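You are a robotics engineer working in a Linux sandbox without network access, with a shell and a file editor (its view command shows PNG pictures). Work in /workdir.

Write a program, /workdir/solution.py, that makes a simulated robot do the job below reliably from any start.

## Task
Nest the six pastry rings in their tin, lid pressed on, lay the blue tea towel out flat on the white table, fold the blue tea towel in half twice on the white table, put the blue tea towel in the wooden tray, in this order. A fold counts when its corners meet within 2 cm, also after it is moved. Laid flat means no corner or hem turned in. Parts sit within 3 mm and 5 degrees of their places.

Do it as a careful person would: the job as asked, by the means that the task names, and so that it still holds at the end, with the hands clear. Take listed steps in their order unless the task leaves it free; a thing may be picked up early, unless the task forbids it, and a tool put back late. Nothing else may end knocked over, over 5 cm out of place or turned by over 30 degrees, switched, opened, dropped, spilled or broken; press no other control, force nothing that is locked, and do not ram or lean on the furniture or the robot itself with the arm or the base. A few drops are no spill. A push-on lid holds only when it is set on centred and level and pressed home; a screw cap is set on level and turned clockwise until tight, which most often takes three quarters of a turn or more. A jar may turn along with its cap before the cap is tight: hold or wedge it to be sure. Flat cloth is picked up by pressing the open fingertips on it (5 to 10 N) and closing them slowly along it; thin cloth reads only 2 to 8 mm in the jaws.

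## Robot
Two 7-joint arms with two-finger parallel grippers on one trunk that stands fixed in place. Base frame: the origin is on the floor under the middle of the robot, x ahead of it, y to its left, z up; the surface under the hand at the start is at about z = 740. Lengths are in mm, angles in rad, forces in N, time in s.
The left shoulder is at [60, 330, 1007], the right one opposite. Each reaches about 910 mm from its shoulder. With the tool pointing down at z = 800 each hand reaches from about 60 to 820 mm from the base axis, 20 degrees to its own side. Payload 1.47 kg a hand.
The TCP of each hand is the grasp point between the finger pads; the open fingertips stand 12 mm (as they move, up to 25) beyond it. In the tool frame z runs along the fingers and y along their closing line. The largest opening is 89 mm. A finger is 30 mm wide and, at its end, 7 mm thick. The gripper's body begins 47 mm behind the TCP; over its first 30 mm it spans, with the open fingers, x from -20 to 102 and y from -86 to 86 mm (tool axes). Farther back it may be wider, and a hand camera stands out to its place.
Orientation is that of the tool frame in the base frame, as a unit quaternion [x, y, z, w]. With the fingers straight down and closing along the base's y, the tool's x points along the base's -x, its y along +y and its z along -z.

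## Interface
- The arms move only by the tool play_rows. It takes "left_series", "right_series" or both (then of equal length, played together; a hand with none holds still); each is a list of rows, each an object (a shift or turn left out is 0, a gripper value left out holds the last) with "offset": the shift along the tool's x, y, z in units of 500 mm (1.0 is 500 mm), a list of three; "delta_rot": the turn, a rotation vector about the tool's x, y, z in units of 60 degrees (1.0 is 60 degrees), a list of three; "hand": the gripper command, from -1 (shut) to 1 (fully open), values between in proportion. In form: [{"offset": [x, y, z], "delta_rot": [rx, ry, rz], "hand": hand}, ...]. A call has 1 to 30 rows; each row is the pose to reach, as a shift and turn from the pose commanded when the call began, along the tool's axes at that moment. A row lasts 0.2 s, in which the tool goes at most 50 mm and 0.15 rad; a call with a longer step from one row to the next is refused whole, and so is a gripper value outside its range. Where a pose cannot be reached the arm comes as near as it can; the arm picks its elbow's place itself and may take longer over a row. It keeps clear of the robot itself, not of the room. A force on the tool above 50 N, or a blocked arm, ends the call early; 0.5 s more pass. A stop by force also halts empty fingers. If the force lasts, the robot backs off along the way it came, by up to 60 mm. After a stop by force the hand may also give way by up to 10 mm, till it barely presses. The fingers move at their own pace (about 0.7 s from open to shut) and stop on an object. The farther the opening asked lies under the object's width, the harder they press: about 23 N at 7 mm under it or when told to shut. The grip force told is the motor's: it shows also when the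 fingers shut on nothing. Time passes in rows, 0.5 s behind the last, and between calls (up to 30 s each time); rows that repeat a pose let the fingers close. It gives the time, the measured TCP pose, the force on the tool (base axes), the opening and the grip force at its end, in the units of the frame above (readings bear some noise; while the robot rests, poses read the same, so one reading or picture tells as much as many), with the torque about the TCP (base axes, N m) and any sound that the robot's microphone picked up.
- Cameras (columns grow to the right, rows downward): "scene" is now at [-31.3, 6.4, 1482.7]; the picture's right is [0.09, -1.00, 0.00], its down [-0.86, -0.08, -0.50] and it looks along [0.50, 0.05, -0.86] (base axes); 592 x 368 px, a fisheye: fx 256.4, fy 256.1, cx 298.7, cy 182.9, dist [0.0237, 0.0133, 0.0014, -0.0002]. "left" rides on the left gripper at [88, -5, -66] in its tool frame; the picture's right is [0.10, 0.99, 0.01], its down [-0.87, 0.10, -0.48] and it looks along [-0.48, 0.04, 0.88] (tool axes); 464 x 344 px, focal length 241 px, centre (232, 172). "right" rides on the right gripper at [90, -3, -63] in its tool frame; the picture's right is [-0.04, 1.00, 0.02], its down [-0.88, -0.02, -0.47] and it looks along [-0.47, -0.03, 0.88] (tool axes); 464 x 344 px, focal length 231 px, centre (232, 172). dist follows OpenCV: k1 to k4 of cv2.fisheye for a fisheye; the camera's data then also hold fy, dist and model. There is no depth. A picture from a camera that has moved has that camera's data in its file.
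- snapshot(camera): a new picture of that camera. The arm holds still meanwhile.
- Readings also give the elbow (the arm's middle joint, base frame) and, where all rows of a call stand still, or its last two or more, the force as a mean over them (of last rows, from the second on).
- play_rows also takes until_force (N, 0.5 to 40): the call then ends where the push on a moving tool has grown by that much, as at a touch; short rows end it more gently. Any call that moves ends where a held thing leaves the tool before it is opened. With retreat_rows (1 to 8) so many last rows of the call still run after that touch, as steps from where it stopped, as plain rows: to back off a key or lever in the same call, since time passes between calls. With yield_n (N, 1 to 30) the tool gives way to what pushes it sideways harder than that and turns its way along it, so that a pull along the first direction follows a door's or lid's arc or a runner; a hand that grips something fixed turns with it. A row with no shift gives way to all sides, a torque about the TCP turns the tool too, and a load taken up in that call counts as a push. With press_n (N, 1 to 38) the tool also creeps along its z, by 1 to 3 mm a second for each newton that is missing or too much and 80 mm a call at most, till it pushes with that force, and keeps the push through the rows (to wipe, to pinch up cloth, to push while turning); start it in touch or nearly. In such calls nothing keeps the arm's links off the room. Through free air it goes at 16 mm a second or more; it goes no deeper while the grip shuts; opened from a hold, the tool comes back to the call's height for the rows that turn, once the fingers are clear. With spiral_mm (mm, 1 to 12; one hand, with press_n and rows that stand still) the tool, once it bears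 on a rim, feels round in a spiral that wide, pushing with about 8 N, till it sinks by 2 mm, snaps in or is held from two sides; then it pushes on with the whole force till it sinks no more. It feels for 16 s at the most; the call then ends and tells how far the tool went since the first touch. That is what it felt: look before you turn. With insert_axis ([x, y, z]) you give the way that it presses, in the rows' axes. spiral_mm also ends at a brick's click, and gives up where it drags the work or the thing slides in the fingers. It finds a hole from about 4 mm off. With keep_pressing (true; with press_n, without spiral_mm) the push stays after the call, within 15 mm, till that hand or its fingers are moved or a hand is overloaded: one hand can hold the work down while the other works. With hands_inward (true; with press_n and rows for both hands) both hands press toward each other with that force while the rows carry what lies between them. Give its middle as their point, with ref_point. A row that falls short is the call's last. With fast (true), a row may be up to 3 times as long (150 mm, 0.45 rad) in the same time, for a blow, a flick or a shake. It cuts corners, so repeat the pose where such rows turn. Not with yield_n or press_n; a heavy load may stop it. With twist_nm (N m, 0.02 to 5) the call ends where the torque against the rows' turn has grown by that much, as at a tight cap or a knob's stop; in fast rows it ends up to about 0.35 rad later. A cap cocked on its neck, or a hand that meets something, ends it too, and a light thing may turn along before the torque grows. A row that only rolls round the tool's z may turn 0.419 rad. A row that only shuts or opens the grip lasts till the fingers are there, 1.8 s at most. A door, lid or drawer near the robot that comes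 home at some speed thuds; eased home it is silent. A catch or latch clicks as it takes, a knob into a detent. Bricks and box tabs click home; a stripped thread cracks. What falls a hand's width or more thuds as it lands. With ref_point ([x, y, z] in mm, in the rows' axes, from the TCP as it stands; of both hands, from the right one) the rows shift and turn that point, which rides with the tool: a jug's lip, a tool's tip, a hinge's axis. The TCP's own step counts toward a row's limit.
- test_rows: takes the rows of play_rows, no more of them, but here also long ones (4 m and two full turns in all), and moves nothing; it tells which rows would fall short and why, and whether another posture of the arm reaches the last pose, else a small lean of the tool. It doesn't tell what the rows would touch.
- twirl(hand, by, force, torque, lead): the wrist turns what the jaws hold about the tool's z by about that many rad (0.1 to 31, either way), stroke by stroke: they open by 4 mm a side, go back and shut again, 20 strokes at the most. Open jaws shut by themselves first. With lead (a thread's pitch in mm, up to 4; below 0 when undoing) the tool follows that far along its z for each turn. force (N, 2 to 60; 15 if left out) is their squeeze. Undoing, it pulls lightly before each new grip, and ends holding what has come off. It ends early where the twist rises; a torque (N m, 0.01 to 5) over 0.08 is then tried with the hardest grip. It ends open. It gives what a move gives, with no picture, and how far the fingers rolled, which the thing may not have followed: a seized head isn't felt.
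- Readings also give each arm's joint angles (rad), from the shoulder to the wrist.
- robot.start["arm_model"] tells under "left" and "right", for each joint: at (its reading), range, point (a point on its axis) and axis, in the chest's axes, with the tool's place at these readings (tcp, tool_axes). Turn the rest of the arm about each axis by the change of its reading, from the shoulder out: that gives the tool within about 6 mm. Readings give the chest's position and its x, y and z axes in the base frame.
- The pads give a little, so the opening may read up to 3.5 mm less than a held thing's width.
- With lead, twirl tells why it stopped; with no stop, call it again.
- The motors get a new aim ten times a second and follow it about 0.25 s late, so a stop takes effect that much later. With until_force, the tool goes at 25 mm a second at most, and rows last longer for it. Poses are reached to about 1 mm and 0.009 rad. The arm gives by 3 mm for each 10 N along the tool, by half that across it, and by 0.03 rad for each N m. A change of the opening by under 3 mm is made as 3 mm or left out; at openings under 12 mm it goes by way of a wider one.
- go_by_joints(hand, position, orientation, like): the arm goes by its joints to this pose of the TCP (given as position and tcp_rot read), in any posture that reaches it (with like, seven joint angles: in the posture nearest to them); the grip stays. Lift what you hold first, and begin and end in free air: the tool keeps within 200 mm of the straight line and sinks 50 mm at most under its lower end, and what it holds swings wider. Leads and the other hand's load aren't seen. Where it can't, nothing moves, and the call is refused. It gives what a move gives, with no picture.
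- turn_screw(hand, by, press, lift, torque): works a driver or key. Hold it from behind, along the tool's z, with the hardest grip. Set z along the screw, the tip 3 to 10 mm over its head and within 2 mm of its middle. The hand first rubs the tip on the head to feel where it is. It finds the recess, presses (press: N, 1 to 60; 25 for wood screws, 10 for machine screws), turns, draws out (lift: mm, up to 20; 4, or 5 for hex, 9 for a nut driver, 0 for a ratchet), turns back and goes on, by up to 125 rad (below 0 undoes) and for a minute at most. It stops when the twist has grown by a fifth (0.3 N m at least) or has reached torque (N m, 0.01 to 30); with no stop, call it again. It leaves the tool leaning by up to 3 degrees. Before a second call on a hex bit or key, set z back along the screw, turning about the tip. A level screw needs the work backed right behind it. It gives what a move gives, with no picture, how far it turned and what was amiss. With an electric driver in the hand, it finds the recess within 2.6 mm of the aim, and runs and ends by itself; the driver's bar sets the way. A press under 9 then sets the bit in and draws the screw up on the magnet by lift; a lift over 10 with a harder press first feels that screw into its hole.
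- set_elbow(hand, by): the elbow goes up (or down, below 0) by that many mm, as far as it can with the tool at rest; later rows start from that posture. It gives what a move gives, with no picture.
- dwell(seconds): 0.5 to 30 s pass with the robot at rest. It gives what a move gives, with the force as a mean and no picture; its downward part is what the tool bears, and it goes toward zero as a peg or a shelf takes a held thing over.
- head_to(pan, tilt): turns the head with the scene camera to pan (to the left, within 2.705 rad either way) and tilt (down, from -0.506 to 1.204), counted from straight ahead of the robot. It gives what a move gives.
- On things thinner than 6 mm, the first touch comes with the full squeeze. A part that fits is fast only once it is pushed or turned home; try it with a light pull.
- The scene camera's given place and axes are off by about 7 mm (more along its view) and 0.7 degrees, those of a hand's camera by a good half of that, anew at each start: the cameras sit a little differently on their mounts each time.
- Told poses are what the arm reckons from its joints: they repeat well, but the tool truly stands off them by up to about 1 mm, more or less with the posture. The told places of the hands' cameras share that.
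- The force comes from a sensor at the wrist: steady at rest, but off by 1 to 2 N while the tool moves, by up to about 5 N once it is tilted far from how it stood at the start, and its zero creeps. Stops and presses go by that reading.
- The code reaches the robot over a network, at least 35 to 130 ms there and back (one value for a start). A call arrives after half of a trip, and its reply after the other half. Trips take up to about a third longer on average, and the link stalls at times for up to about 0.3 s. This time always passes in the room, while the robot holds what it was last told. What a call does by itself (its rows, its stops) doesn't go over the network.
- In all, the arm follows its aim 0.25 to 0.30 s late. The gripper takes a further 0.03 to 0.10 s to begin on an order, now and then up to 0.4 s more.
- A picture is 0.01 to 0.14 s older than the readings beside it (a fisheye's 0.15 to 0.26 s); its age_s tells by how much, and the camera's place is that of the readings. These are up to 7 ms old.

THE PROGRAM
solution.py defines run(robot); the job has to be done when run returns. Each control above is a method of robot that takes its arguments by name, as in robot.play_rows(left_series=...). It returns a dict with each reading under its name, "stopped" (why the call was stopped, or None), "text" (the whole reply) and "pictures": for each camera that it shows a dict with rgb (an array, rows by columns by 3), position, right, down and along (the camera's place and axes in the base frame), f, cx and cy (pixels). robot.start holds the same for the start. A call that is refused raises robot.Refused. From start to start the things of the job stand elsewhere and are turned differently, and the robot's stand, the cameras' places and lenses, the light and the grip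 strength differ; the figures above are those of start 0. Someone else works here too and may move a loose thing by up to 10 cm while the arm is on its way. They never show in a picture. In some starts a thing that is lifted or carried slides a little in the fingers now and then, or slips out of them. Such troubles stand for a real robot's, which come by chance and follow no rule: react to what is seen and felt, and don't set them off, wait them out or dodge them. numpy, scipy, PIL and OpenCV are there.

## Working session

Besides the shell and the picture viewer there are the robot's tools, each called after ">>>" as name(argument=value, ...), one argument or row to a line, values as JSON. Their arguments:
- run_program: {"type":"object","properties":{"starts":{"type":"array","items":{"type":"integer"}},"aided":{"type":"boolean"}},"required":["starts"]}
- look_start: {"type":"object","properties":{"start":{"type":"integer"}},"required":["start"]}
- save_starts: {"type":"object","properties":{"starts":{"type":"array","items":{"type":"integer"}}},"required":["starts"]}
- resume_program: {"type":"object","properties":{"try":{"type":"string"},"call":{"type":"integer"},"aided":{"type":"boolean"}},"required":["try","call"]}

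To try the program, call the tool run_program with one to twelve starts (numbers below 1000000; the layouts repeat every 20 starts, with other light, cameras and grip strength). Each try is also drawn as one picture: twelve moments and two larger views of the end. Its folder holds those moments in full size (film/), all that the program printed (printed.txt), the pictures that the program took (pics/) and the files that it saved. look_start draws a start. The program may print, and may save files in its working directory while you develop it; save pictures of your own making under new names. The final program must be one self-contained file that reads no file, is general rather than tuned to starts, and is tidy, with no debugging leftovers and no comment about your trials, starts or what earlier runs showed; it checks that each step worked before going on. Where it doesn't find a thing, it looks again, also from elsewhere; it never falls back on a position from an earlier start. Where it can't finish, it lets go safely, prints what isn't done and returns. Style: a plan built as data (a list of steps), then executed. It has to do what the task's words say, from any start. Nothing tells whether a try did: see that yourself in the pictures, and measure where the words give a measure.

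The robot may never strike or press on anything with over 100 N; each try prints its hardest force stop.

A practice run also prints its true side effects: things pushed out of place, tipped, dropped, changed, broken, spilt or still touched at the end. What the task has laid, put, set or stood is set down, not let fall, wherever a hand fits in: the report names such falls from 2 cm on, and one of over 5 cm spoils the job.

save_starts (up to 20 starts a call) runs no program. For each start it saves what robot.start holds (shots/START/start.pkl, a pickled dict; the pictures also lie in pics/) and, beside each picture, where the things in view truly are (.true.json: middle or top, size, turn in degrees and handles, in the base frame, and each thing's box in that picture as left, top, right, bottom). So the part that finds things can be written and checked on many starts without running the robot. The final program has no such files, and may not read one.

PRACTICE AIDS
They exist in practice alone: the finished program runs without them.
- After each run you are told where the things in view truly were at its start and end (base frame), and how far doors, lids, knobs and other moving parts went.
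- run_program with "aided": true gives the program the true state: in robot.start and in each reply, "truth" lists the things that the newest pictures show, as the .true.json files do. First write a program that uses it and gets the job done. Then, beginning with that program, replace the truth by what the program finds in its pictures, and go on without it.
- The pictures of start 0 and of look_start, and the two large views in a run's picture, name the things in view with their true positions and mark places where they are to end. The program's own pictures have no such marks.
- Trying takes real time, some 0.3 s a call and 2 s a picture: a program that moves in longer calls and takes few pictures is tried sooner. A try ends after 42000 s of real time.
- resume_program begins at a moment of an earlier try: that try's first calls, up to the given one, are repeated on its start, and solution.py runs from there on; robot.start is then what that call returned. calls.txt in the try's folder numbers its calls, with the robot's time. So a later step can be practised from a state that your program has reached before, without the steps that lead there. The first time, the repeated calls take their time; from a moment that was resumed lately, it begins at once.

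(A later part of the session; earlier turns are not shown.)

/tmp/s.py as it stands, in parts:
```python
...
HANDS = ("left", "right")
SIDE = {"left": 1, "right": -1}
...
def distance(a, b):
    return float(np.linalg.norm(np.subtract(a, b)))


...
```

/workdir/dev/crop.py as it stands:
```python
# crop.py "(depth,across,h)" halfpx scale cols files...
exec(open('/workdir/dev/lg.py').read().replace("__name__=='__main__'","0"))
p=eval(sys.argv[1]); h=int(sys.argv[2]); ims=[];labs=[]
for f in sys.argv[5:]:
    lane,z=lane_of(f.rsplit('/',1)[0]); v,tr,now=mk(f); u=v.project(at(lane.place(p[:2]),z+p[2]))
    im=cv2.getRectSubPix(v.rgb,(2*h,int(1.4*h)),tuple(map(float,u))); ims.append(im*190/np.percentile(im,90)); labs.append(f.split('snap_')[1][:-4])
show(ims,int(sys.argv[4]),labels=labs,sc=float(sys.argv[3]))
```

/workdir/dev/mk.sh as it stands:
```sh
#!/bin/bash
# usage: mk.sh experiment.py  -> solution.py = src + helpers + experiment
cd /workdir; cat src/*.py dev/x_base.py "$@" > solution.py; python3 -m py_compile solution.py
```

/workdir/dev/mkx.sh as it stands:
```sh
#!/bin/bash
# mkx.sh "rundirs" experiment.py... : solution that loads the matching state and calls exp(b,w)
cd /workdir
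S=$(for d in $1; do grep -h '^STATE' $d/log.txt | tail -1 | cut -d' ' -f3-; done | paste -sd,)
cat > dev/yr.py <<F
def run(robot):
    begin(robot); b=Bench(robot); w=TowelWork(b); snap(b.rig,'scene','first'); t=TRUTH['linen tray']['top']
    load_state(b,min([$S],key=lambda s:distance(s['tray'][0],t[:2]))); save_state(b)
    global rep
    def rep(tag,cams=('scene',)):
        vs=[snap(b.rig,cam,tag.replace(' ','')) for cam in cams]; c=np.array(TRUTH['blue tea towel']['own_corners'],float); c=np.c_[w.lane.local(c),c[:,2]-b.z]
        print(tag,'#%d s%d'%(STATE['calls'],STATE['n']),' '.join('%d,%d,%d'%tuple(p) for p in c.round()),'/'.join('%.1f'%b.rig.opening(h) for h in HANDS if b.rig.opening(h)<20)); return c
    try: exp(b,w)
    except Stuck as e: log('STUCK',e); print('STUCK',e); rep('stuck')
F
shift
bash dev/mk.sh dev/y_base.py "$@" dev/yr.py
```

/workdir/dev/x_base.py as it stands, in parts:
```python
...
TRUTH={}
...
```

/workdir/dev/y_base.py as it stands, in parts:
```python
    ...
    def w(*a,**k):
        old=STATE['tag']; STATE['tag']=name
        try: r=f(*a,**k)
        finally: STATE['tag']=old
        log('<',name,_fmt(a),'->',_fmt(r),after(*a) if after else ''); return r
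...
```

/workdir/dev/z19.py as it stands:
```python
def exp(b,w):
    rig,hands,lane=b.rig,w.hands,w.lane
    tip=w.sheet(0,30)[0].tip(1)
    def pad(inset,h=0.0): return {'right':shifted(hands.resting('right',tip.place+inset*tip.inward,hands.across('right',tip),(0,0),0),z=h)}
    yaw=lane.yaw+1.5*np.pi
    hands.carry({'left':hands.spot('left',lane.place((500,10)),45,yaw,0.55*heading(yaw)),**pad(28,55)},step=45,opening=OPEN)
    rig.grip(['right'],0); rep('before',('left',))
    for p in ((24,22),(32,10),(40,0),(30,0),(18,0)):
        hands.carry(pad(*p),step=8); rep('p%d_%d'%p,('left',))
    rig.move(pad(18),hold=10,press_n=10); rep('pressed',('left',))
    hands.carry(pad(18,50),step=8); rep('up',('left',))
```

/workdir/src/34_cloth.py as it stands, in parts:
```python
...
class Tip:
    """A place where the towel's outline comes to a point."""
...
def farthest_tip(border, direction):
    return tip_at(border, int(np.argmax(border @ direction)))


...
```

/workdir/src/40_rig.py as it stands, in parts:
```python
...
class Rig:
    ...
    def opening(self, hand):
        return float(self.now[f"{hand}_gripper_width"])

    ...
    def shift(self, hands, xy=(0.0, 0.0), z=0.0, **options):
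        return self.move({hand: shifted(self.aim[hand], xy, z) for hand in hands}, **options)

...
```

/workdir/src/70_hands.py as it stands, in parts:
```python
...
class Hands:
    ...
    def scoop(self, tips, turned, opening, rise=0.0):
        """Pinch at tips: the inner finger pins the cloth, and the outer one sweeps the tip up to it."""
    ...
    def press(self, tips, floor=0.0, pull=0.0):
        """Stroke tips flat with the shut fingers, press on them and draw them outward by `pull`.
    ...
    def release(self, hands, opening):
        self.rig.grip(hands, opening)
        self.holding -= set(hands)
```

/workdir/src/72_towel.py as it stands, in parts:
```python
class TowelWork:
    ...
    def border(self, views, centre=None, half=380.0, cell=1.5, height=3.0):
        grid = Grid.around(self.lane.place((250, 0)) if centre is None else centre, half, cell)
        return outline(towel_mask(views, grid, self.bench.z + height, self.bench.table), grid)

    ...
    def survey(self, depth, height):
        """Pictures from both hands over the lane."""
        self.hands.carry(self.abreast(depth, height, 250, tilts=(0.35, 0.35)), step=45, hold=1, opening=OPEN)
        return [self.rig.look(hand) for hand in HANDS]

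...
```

>>> resume_program(
  try="065_start45",
  call=260,
  aided=true,
)

```text
start 45: the program ran to its end; ended at 465 s after 7 calls; force stops 0; side effects: none; picture: runs/068_start45/film.png
truly, at the start (base frame, mm): smallest pastry ring middle [494.0, -46.0, 745.0], turned -124.0 degrees; very small pastry ring middle [404.0, -17.0, 745.0], turned 89.0 degrees; small pastry ring middle [413.0, -287.0, 745.0], turned -68.0 degrees; medium pastry ring middle [441.0, -185.0, 745.0], turned -72.0 degrees; large pastry ring middle [603.0, 31.0, 745.0], turned 87.0 degrees; largest pastry ring middle [478.0, -303.0, 745.0], turned -103.0 degrees; tin lid middle [455.0, 276.0, 744.0], turned -19.0 degrees; blue tea towel middle [604.0, -164.0, 755.0], its own corners [[694.0, -71.0, 731.0], [698.0, -166.0, 731.0], [481.0, -225.0, 731.0], [682.0, -138.0, 763.0]], 18% lying open; white table top [734.0, 210.0, 730.0], turned -94.0 degrees; linen tray top [579.0, -485.0, 736.0], turned -92.0 degrees; wooden tray middle [579.0, -485.0, 745.0], turned -92.0 degrees; ring tin middle [637.0, 119.0, 749.0], turned -105.0 degrees; green t-shirt middle [639.0, 398.0, 759.0], its own corners (two of the hem, then the upper outer ends) [[686.0, 336.0, 732.0], [601.0, 380.0, 731.0], [707.0, 452.0, 731.0], [687.0, 411.0, 767.0]], the middle of its top edge [678.0, 420.0, 759.0], 22% lying open
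truly, at the end (base frame, mm): tin lid middle [641.0, 121.0, 774.0], turned -20.0 degrees; blue tea towel middle [631.0, -157.0, 732.0], its own corners [[866.0, 1.0, 741.0], [844.0, -310.0, 731.0], [392.0, -314.0, 741.0], [402.0, 7.0, 731.0]], 99% lying open; white table top [734.0, 210.0, 730.0], turned -94.0 degrees; linen tray top [579.0, -485.0, 736.0], turned -92.0 degrees; ring tin middle [641.0, 121.0, 749.0], turned -106.0 degrees; wooden tray middle [579.0, -485.0, 745.0], turned -92.0 degrees
STUCK an arm did not get to its place
stuck #7 s4 492,156,10 495,-156,0 45,-195,10 29,126,0
```

```bash
cd /workdir && python3 dev/crop.py "(490,-150,15)" 55 3 4 runs/068_start45/snap_0{04,05,06,07,08,09,10,11}*
```

```text
Traceback (most recent call last):
  File "/workdir/dev/crop.py", line 5, in <module>
    lane,z=lane_of(f.rsplit('/',1)[0]); v,tr,now=mk(f); u=v.project(at(lane.place(p[:2]),z+p[2]))
                                                 ~~^^^
  File "<string>", line 28, in mk
FileNotFoundError: [Errno 2] No such file or directory: 'runs/068_start45/snap_005*'
```

View /workdir/view/a.png

```text
The path /workdir/view/a.png does not exist. Please provide a valid path.
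```

```bash
cd /workdir && grep -o "(row.*" runs/068_start45/log.txt | cut -c1-100; sed -i "s|hands.carry({'left':hands.spot('left',lane.place((500,10)),45,yaw,0.55\*heading(yaw)),\*\*pad(28,55)},step=45,opening=OPEN)|hands.carry(pad(28,55),step=45); rig.move({'left':hands.spot('left',lane.place((420,30)),60,lane.yaw+5.0,0.25*heading(5.0))})|" dev/z19.py; bash dev/mkx.sh runs/065_start45 dev/z19.py
```

```text
(row 24: the arm is stretched; short by 10.0 mm and 0.087 rad)
(row 1: the arm is stretched; short by 9.0 mm and 0.07 rad)
```

>>> resume_program(
  try="065_start45",
  call=260,
  aided=true,
)

```text
start 45: the program ran to its end; ended at 480 s after 22 calls; force stops 0; side effects: none; picture: runs/069_start45/film.png
truly, at the start (base frame, mm): smallest pastry ring middle [494.0, -46.0, 745.0], turned -124.0 degrees; very small pastry ring middle [404.0, -17.0, 745.0], turned 89.0 degrees; small pastry ring middle [413.0, -287.0, 745.0], turned -68.0 degrees; medium pastry ring middle [441.0, -185.0, 745.0], turned -72.0 degrees; large pastry ring middle [603.0, 31.0, 745.0], turned 87.0 degrees; largest pastry ring middle [478.0, -303.0, 745.0], turned -103.0 degrees; tin lid middle [455.0, 276.0, 744.0], turned -19.0 degrees; blue tea towel middle [604.0, -164.0, 755.0], its own corners [[694.0, -71.0, 731.0], [698.0, -166.0, 731.0], [481.0, -225.0, 731.0], [682.0, -138.0, 763.0]], 18% lying open; white table top [734.0, 210.0, 730.0], turned -94.0 degrees; linen tray top [579.0, -485.0, 736.0], turned -92.0 degrees; wooden tray middle [579.0, -485.0, 745.0], turned -92.0 degrees; ring tin middle [637.0, 119.0, 749.0], turned -105.0 degrees; green t-shirt middle [639.0, 398.0, 759.0], its own corners (two of the hem, then the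 upper outer ends) [[686.0, 336.0, 732.0], [601.0, 380.0, 731.0], [707.0, 452.0, 731.0], [687.0, 411.0, 767.0]], the middle of its top edge [678.0, 420.0, 759.0], 22% lying open
truly, at the end (base frame, mm): tin lid middle [641.0, 121.0, 774.0], turned -20.0 degrees; blue tea towel middle [634.0, -159.0, 731.0], its own corners [[871.0, 3.0, 736.0], [840.0, -304.0, 731.0], [397.0, -318.0, 741.0], [404.0, 4.0, 731.0]], 100% lying open; ring tin middle [641.0, 121.0, 749.0], turned -106.0 degrees; wooden tray middle [579.0, -485.0, 745.0], turned -92.0 degrees
before #8 s4 492,156,10 495,-156,0 45,-195,10 29,126,0 0.0
p24_22 #10 s5 492,156,10 495,-156,0 45,-195,10 29,126,0 0.0
p32_10 #12 s6 492,156,10 495,-156,0 45,-195,10 29,126,0 0.0
p40_0 #14 s7 492,156,10 495,-156,0 45,-195,10 29,126,0 0.0
p30_0 #16 s8 492,156,10 492,-153,0 45,-195,10 29,126,0 0.0
p18_0 #18 s9 494,157,7 491,-154,0 45,-195,9 29,126,0 0.0
pressed #20 s10 496,158,5 493,-151,0 50,-199,9 32,123,0 0.0
up #22 s11 497,158,5 490,-150,0 50,-199,10 32,123,0 0.0
```

```bash
cd /workdir && python3 dev/crop.py "(490,-150,15)" 55 3 4 runs/069_start45/snap_0{04,05,06,07,08,09,10,11}*
```

```text
(no output)
```

View /workdir/view/a.png

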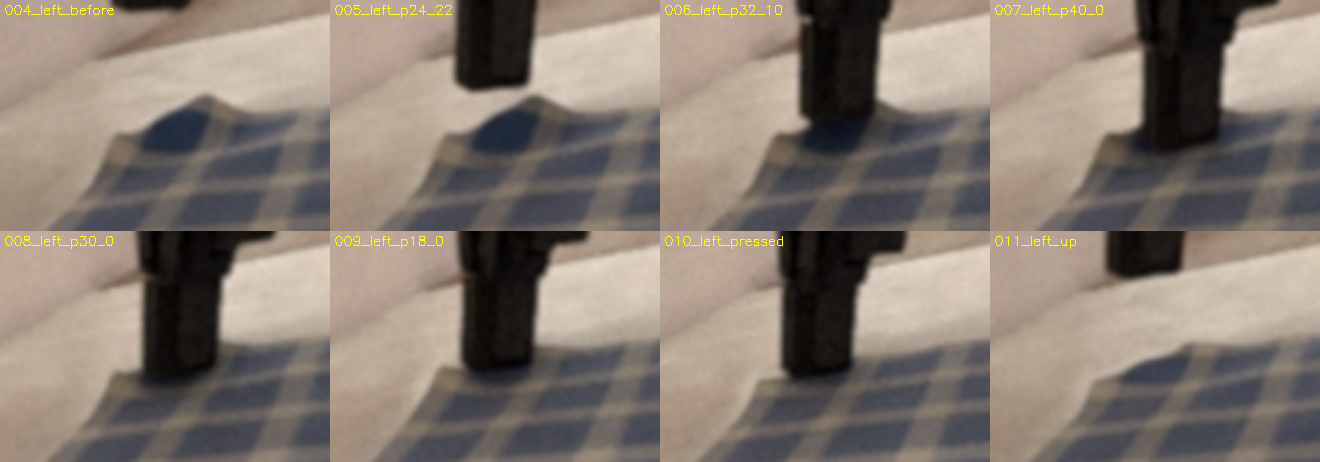

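```bash
cd /workdir && cat > dev/z19.py <<'E'
def exp(b,w):
    rig,hands,lane=b.rig,w.hands,w.lane
    def state():
        c=np.array(TRUTH['blue tea towel']['own_corners'],float)
        return 'L %d z%d R %d z%d'%(574-distance(c[3,:2],c[1,:2])-22,c[3,2]-b.z,574-distance(c[2,:2],c[0,:2]),c[2,2]-b.z)
    def tips():
        bd=w.border(w.survey(100,170)); return {h:farthest_tip(bd,(-1,SIDE[h])@lane.axes) for h in HANDS}
    T=tips(); print('start',state())
    for s,op in ((24,44),(16,44),(16,36),(24,36),(0,44),(0,52),(0,44)):
        hands.scoop({h:Tip(t.place+s*t.inward,t.inward,t.angle) for h,t in T.items()},1,op); o='%.1f/%.1f'%tuple(rig.opening(h) for h in HANDS)
        rig.shift(HANDS,z=40); rig.shift(HANDS,z=-48); hands.release(HANDS,30); rig.shift(HANDS,z=35,opening=60)
        T=tips(); a=state()
        hands.press(T,pull=4); T=tips(); print((s,op),o,'released',a,'pressed',state())
E
bash dev/mkx.sh runs/065_start45 dev/z19.py
```

```text
(no output)
```

>>> resume_program(
  try="065_start45",
  call=260,
  aided=true,
)

```text
start 45: the program ran to its end; ended at 520 s after 42 calls; force stops 0; side effects: blue towel is still touched; picture: runs/070_start45/film.png
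truly, at the start (base frame, mm): smallest pastry ring middle [494.0, -46.0, 745.0], turned -124.0 degrees; very small pastry ring middle [404.0, -17.0, 745.0], turned 89.0 degrees; small pastry ring middle [413.0, -287.0, 745.0], turned -68.0 degrees; medium pastry ring middle [441.0, -185.0, 745.0], turned -72.0 degrees; large pastry ring middle [603.0, 31.0, 745.0], turned 87.0 degrees; largest pastry ring middle [478.0, -303.0, 745.0], turned -103.0 degrees; tin lid middle [455.0, 276.0, 744.0], turned -19.0 degrees; blue tea towel middle [604.0, -164.0, 755.0], its own corners [[694.0, -71.0, 731.0], [698.0, -166.0, 731.0], [481.0, -225.0, 731.0], [682.0, -138.0, 763.0]], 18% lying open; white table top [734.0, 210.0, 730.0], turned -94.0 degrees; linen tray top [579.0, -485.0, 736.0], turned -92.0 degrees; wooden tray middle [579.0, -485.0, 745.0], turned -92.0 degrees; ring tin middle [637.0, 119.0, 749.0], turned -105.0 degrees; green t-shirt middle [639.0, 398.0, 759.0], its own corners (two of the hem, then the upper outer ends) [[686.0, 336.0, 732.0], [601.0, 380.0, 731.0], [707.0, 452.0, 731.0], [687.0, 411.0, 767.0]], the middle of its top edge [678.0, 420.0, 759.0], 22% lying open
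truly, at the end (base frame, mm): tin lid middle [641.0, 121.0, 774.0], turned -20.0 degrees; blue tea towel middle [606.0, -156.0, 733.0], its own corners [[845.0, 2.0, 736.0], [832.0, -323.0, 731.0], [369.0, -305.0, 739.0], [407.0, -20.0, 743.0]], 97% lying open; white table top [734.0, 210.0, 730.0], turned -94.0 degrees; ring tin middle [641.0, 121.0, 749.0], turned -106.0 degrees; wooden tray middle [579.0, -485.0, 745.0], turned -92.0 degrees
start L 8 z0 R 4 z10
(24, 44) 2.3/1.6 released L 10 z0 R 3 z8 pressed L 0 z0 R 0 z6
(16, 44) 2.3/2.1 released L 16 z0 R 7 z4 pressed L 3 z0 R 3 z4
STUCK the towel is not in the grip
stuck #42 s12 471,155,5 484,-170,0 21,-188,8 36,99,12 2.3/0.0
```

```bash
cd /workdir && wc -l src/*.py && cat src/00_head.py src/10_geometry.py src/70_hands.py
```

```text
   57 src/00_head.py
   80 src/10_geometry.py
   90 src/20_view.py
   67 src/25_mount.py
  136 src/30_circles.py
   64 src/32_scene.py
  157 src/34_cloth.py
   49 src/35_arms.py
  123 src/40_rig.py
  130 src/50_bench.py
  225 src/60_tin.py
  129 src/70_hands.py
  398 src/72_towel.py
   57 src/90_plan.py
 1762 total
"""Nest six pastry rings in their tin, close it, then spread, fold and put away a tea towel.

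Lengths are in mm, angles in rad and forces in N; places are in the robot's base frame.
"""
from contextlib import suppress
from dataclasses import dataclass
from functools import partial
from typing import Callable, Optional

import cv2
import numpy as np
from scipy import ndimage, optimize, signal
from scipy.spatial.distance import cdist
from scipy.spatial.transform import Rotation

HANDS = ("left", "right")
SIDE = {"left": 1, "right": -1}
OTHER = {"left": "right", "right": "left"}
SHOULDER = {hand: np.array([60.0, 330.0 * SIDE[hand]]) for hand in HANDS}
EASY_REACH = 630.0  # from the shoulder, seen from above, with the tool pointing down
FULL_REACH = 690.0
SHOULDER_Z = 1007.0
ARM_LENGTH = 636.0  # from the shoulder to the wrist's bend, a little short of straight
WRIST_CRANK = 76.0
WRIST_LENGTH = 247.0
WRIST_RANGE = 2.85
EASY_POSTURE = [-0.4, -0.8, -0.1, 2.4, -0.1, 1.6, -2.1]  # of a parked arm, far from its joints' ends
OPEN = 89.0
FINGER_WIDTH = 30.0
FINGER_THICKNESS = 7.0
ROUGH_TABLE_Z = 740.0

RING_NAMES = ("largest", "large", "medium", "small", "very small", "smallest")
RING_RADII = (29.5, 25.7, 21.9, 18.1, 14.3, 10.5)
RING_HEIGHT = 30.0
WALL = 1.8
TIN_RADIUS = 34.1
TIN_HEIGHT = 37.0
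TIN_FLOOR = 4.0
LID_RADIUS = 37.0
LID_HEIGHT = 9.0
LID_SEAT = 30.0  # the height of the lid's lower edge on the closed tin
KNOB_RADIUS = 11.0
KNOB_TOP = 28.0
TRAY_SIZE = (300.0, 230.0)
TRAY_HEIGHT = 30.0
TRAY_FLOOR = 6.0
TOWEL_LENGTH = 470.0
TOWEL_WIDTH = 330.0
TOWEL_ROWS = 12  # of blue squares, each with a pale stripe on one side
STRIPE = 0.3  # the stripe's share of a row


class Stuck(Exception):
    """A step cannot be finished."""


# ---------------------------------------------------------------- geometry


def unit(vector):
    return np.asarray(vector, float) / (np.linalg.norm(vector) + 1e-12)


def distance(a, b):
    return float(np.linalg.norm(np.subtract(a, b)))


def heading(angle):
    return np.stack([np.cos(angle), np.sin(angle)], axis=-1)


def bearing(vector):
    return float(np.arctan2(vector[1], vector[0]))


def wrap(angle, period=2 * np.pi):
    return (angle + period / 2) % period - period / 2


def at(xy, z):
    """Points of the plane, raised to the height z."""
    xy = np.asarray(xy, float)[..., :2]
    return np.concatenate([xy, np.broadcast_to(z, xy.shape[:-1])[..., None]], axis=-1)


def turn(vector):
    return Rotation.from_rotvec(vector).as_matrix()


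def turn_vector(matrix):
    return Rotation.from_matrix(matrix).as_rotvec()


def pose(xy, z, yaw, lean=(0.0, 0.0)):
    """A tool pose: fingers down, the camera behind them looking toward yaw, then swung by lean."""
    return np.array([xy[0], xy[1], z, yaw, lean[0], lean[1]], float)


def tool_axes(tool):
    return turn([tool[5], -tool[4], 0]) @ turn([0, 0, tool[3]]) @ np.diag([-1.0, 1.0, -1.0])


def shifted(tool, xy=(0.0, 0.0), z=0.0):
    return tool + pose(xy, z, 0.0)


def fingertip(opening):
    """How far the fingertips stand beyond the TCP: they swing on links of 55 mm."""
    return float(np.sqrt(55.0 ** 2 - (opening / 2 - 9.0) ** 2) - 30.0)


class Grid:
    """A patch of a level plane as an array: rows run along x, columns along y."""

    def __init__(self, low, high, cell):
        self.low = np.asarray(low, float)[:2]
        self.cell = cell
        self.shape = tuple(np.round((np.asarray(high)[:2] - self.low) / cell).astype(int) + 1)
        self.xy = self.place(np.moveaxis(np.indices(self.shape), 0, -1))

    @classmethod
    def around(cls, centre, half, cell):
        centre = np.asarray(centre, float)[:2]
        return cls(centre - half, centre + half, cell)

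    def place(self, index):
        return self.low + np.asarray(index) * self.cell

    def index(self, xy):
        return (np.asarray(xy)[..., :2] - self.low) / self.cell

    def sample(self, values, xy):
        index = np.moveaxis(np.atleast_2d(self.index(xy)), -1, 0)
        return ndimage.map_coordinates(values.astype(np.float32), index, order=1)


# ---------------------------------------------------------------- handling the towel

HANG_DEPTH = 180.0
HANG = 485.0  # fingertips this far over the table hold the towel clear of it by a short edge
ELBOW_ROOM = 27.0  # what the fingers need around a corner
OVERHANG = 24.0
SURPLUS = 7.0  # the upper half is laid this much long: it draws back when the towel is lifted by its crease
ONE_PLEAT = 3.1  # shut jaws that read more than this hold several layers
EMPTY = 0.7  # shut jaws that read less than this hold no cloth
# By the number of folds: the depth and height from which the towel is looked at, its length along the lane and its width.
SHAPES = ((270, 260, TOWEL_LENGTH, TOWEL_WIDTH), (190, 170, TOWEL_LENGTH / 2, TOWEL_WIDTH),
          (160, 150, TOWEL_WIDTH / 2, TOWEL_LENGTH / 2))


def together(*stations):
    """Each hand's waypoints, from stations that give a pose for each hand."""
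    return {hand: [station[hand] for station in stations] for hand in stations[0]}


class Hands:
    """Pinches, carries and lets go of cloth."""

    def __init__(self, bench):
        self.bench, self.rig = bench, bench.rig
        self.holding = set()

    def spot(self, hand, xy, height, yaw=None, lean=(0.0, 0.0)):
        yaw = within_wrist(hand, xy, self.rig.aim[hand][3] if yaw is None else yaw)
        return reaching(hand, xy, self.bench.z + height, yaw, lean)

    def tips(self, hand):
        return self.rig.position(hand) + fingertip(0) * self.rig.axes(hand)[:, 2]

    def across(self, hand, tip, turned=1.0):
        """The yaw at which the jaws close along a tip's middle line, nearest to so many right angles of outward turn."""
        yaws = yaw_choices(hand, tip.place, bearing(tip.inward) + np.pi / 2)
        return min(yaws, key=lambda yaw: abs(yaw - SIDE[hand] * turned * np.pi / 2))

    def span(self):
        return distance(self.tips("left"), self.tips("right"))

    def resting(self, hand, xy, yaw, lean, opening):
        """The pose in which the lowest corner of the open fingertips is just over the table."""
        tool = self.spot(hand, xy, 0, yaw, lean)
        dip = np.abs(tool_axes(tool)[2, :2]) @ [FINGER_WIDTH / 2, opening / 2]
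        return tips_at(xy, self.bench.z + 3.5 + dip, yaw, tool[4:], opening)

    def pinch(self, shapes, opening):
        """Press the open fingertips on the cloth and close them; shapes give each hand's pose by opening."""
        rig = self.rig
        openings = np.r_[[opening] * 4, np.linspace(opening, 0, int(opening / 5.5) + 1)[1:], 0, 0]
        paths = {hand: [shape(width) for width in openings] for hand, shape in shapes.items()}
        self.carry({hand: [shifted(path[0], z=70), path[0]] for hand, path in paths.items()}, step=25, opening=opening)
        rig.move(paths, opening=openings, press_n=7)
        if any(rig.opening(hand) > 18 for hand in shapes):
            rig.grip(shapes, opening)
            raise Stuck("the fingers closed on something other than the towel")
        self.holding |= set(shapes)
        self.carry({hand: shifted(path[-1], z=22) for hand, path in paths.items()})

    def scoop(self, tips, turned, opening, rise=0.0):
        """Pinch at tips: the inner finger pins the cloth, and the outer one sweeps the tip up to it."""
        def shape(hand, width):
            tip, tilt = tips[hand], min(np.arcsin(min(rise / (width + FINGER_THICKNESS), 1.0)), 0.36)
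            middle = tip.place + (opening - 6 - np.cos(tilt) * width / 2) * tip.inward
            tool = self.resting(hand, middle, self.across(hand, tip, turned), tilt * tip.inward, opening)
            return shifted(tool, z=np.sin(tilt) * (width - opening) / 2)

        self.pinch({hand: partial(shape, hand) for hand in tips}, opening)

    def gather(self, grips, opening, floor=0.0):
        """Pinch up a pleat between both fingers; grips give each hand's place, yaw and lean."""
        tools = {hand: shifted(self.resting(hand, *grip, opening), z=floor) for hand, grip in grips.items()}
        self.pinch({hand: lambda _, tool=tool: tool for hand, tool in tools.items()}, opening)

    def clasp(self, hand, place, inward, yaw):
        """Take all layers by their faces where they overhang the table: one finger raises them from below."""
        tilt = 0.5

        def jaws(ahead, height, width=OPEN):
            middle = place + (ahead + np.cos(tilt) * width / 2) * inward
            return tips_at(middle, self.bench.z + height + np.sin(tilt) * width / 2, yaw, tilt * inward, width)

        self.carry({hand: [jaws(-15, 30), jaws(-15, 8)]}, step=20, opening=OPEN)
        self.carry({hand: jaws(-15, -26)}, step=5, until_force=5)
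        self.carry({hand: [jaws(16, -26), jaws(20, -14), jaws(26, -3), jaws(35, 7)]}, step=7)
        widths = np.linspace(OPEN, 0, 9)[1:]
        self.holding.add(hand)
        self.carry({hand: [jaws(35, 7, width) for width in widths]}, opening=widths)

    def carry(self, goals, step=30.0, **options):
        if not self.rig.move(goals, step=step, **options):
            raise Stuck(self.rig.now["stopped"] or "an arm did not get to its place")
        if any(self.rig.opening(hand) < EMPTY for hand in self.holding):
            raise Stuck("the towel is not in the grip")

    def stretch(self, limit):
        """Draw the hands this far apart, or till the cloth between them is just taut; gives their distance."""
        rig = self.rig
        apart = unit((self.tips("left") - self.tips("right"))[:2])
        slack = (rig.force("right") - rig.force("left"))[:2] @ apart
        for _ in range(6):
            way = max(limit - self.span(), 2.0) / 2 * apart
            if rig.move({hand: shifted(rig.aim[hand], SIDE[hand] * way) for hand in HANDS}, step=3, until_force=1.3):
                break
            if (rig.force("right") - rig.force("left"))[:2] @ apart - slack > 1.0:
                self.carry({hand: shifted(rig.aim[hand], -3.5 * SIDE[hand] * apart) for hand in HANDS})
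                break
        return self.span()

    def press(self, tips, floor=0.0, pull=0.0):
        """Stroke tips flat with the shut fingers, press on them and draw them outward by `pull`.

        The stroke goes inward first, which opens a tip that points down, then outward over one that stands up.
        """
        def pads(inset, height=0.0):
            return {hand: shifted(self.resting(hand, tip.place + inset * tip.inward, self.across(hand, tip), (0.0, 0.0), 0),
                                  z=floor + height) for hand, tip in tips.items()}

        self.carry(together(pads(28, 55), pads(28, 20)), step=25, opening=0)
        self.carry(together(pads(48, 1), pads(48, 1), pads(16, 1)), step=10)
        self.rig.move(together(*[pads(16)] * 6, *[pads(16 - pull)] * 3, pads(16 - pull / 2)), step=3, press_n=6)
        self.carry(pads(16 - pull / 2, 60))

    def release(self, hands, opening):
        self.rig.grip(hands, opening)
        self.holding -= set(hands)
```

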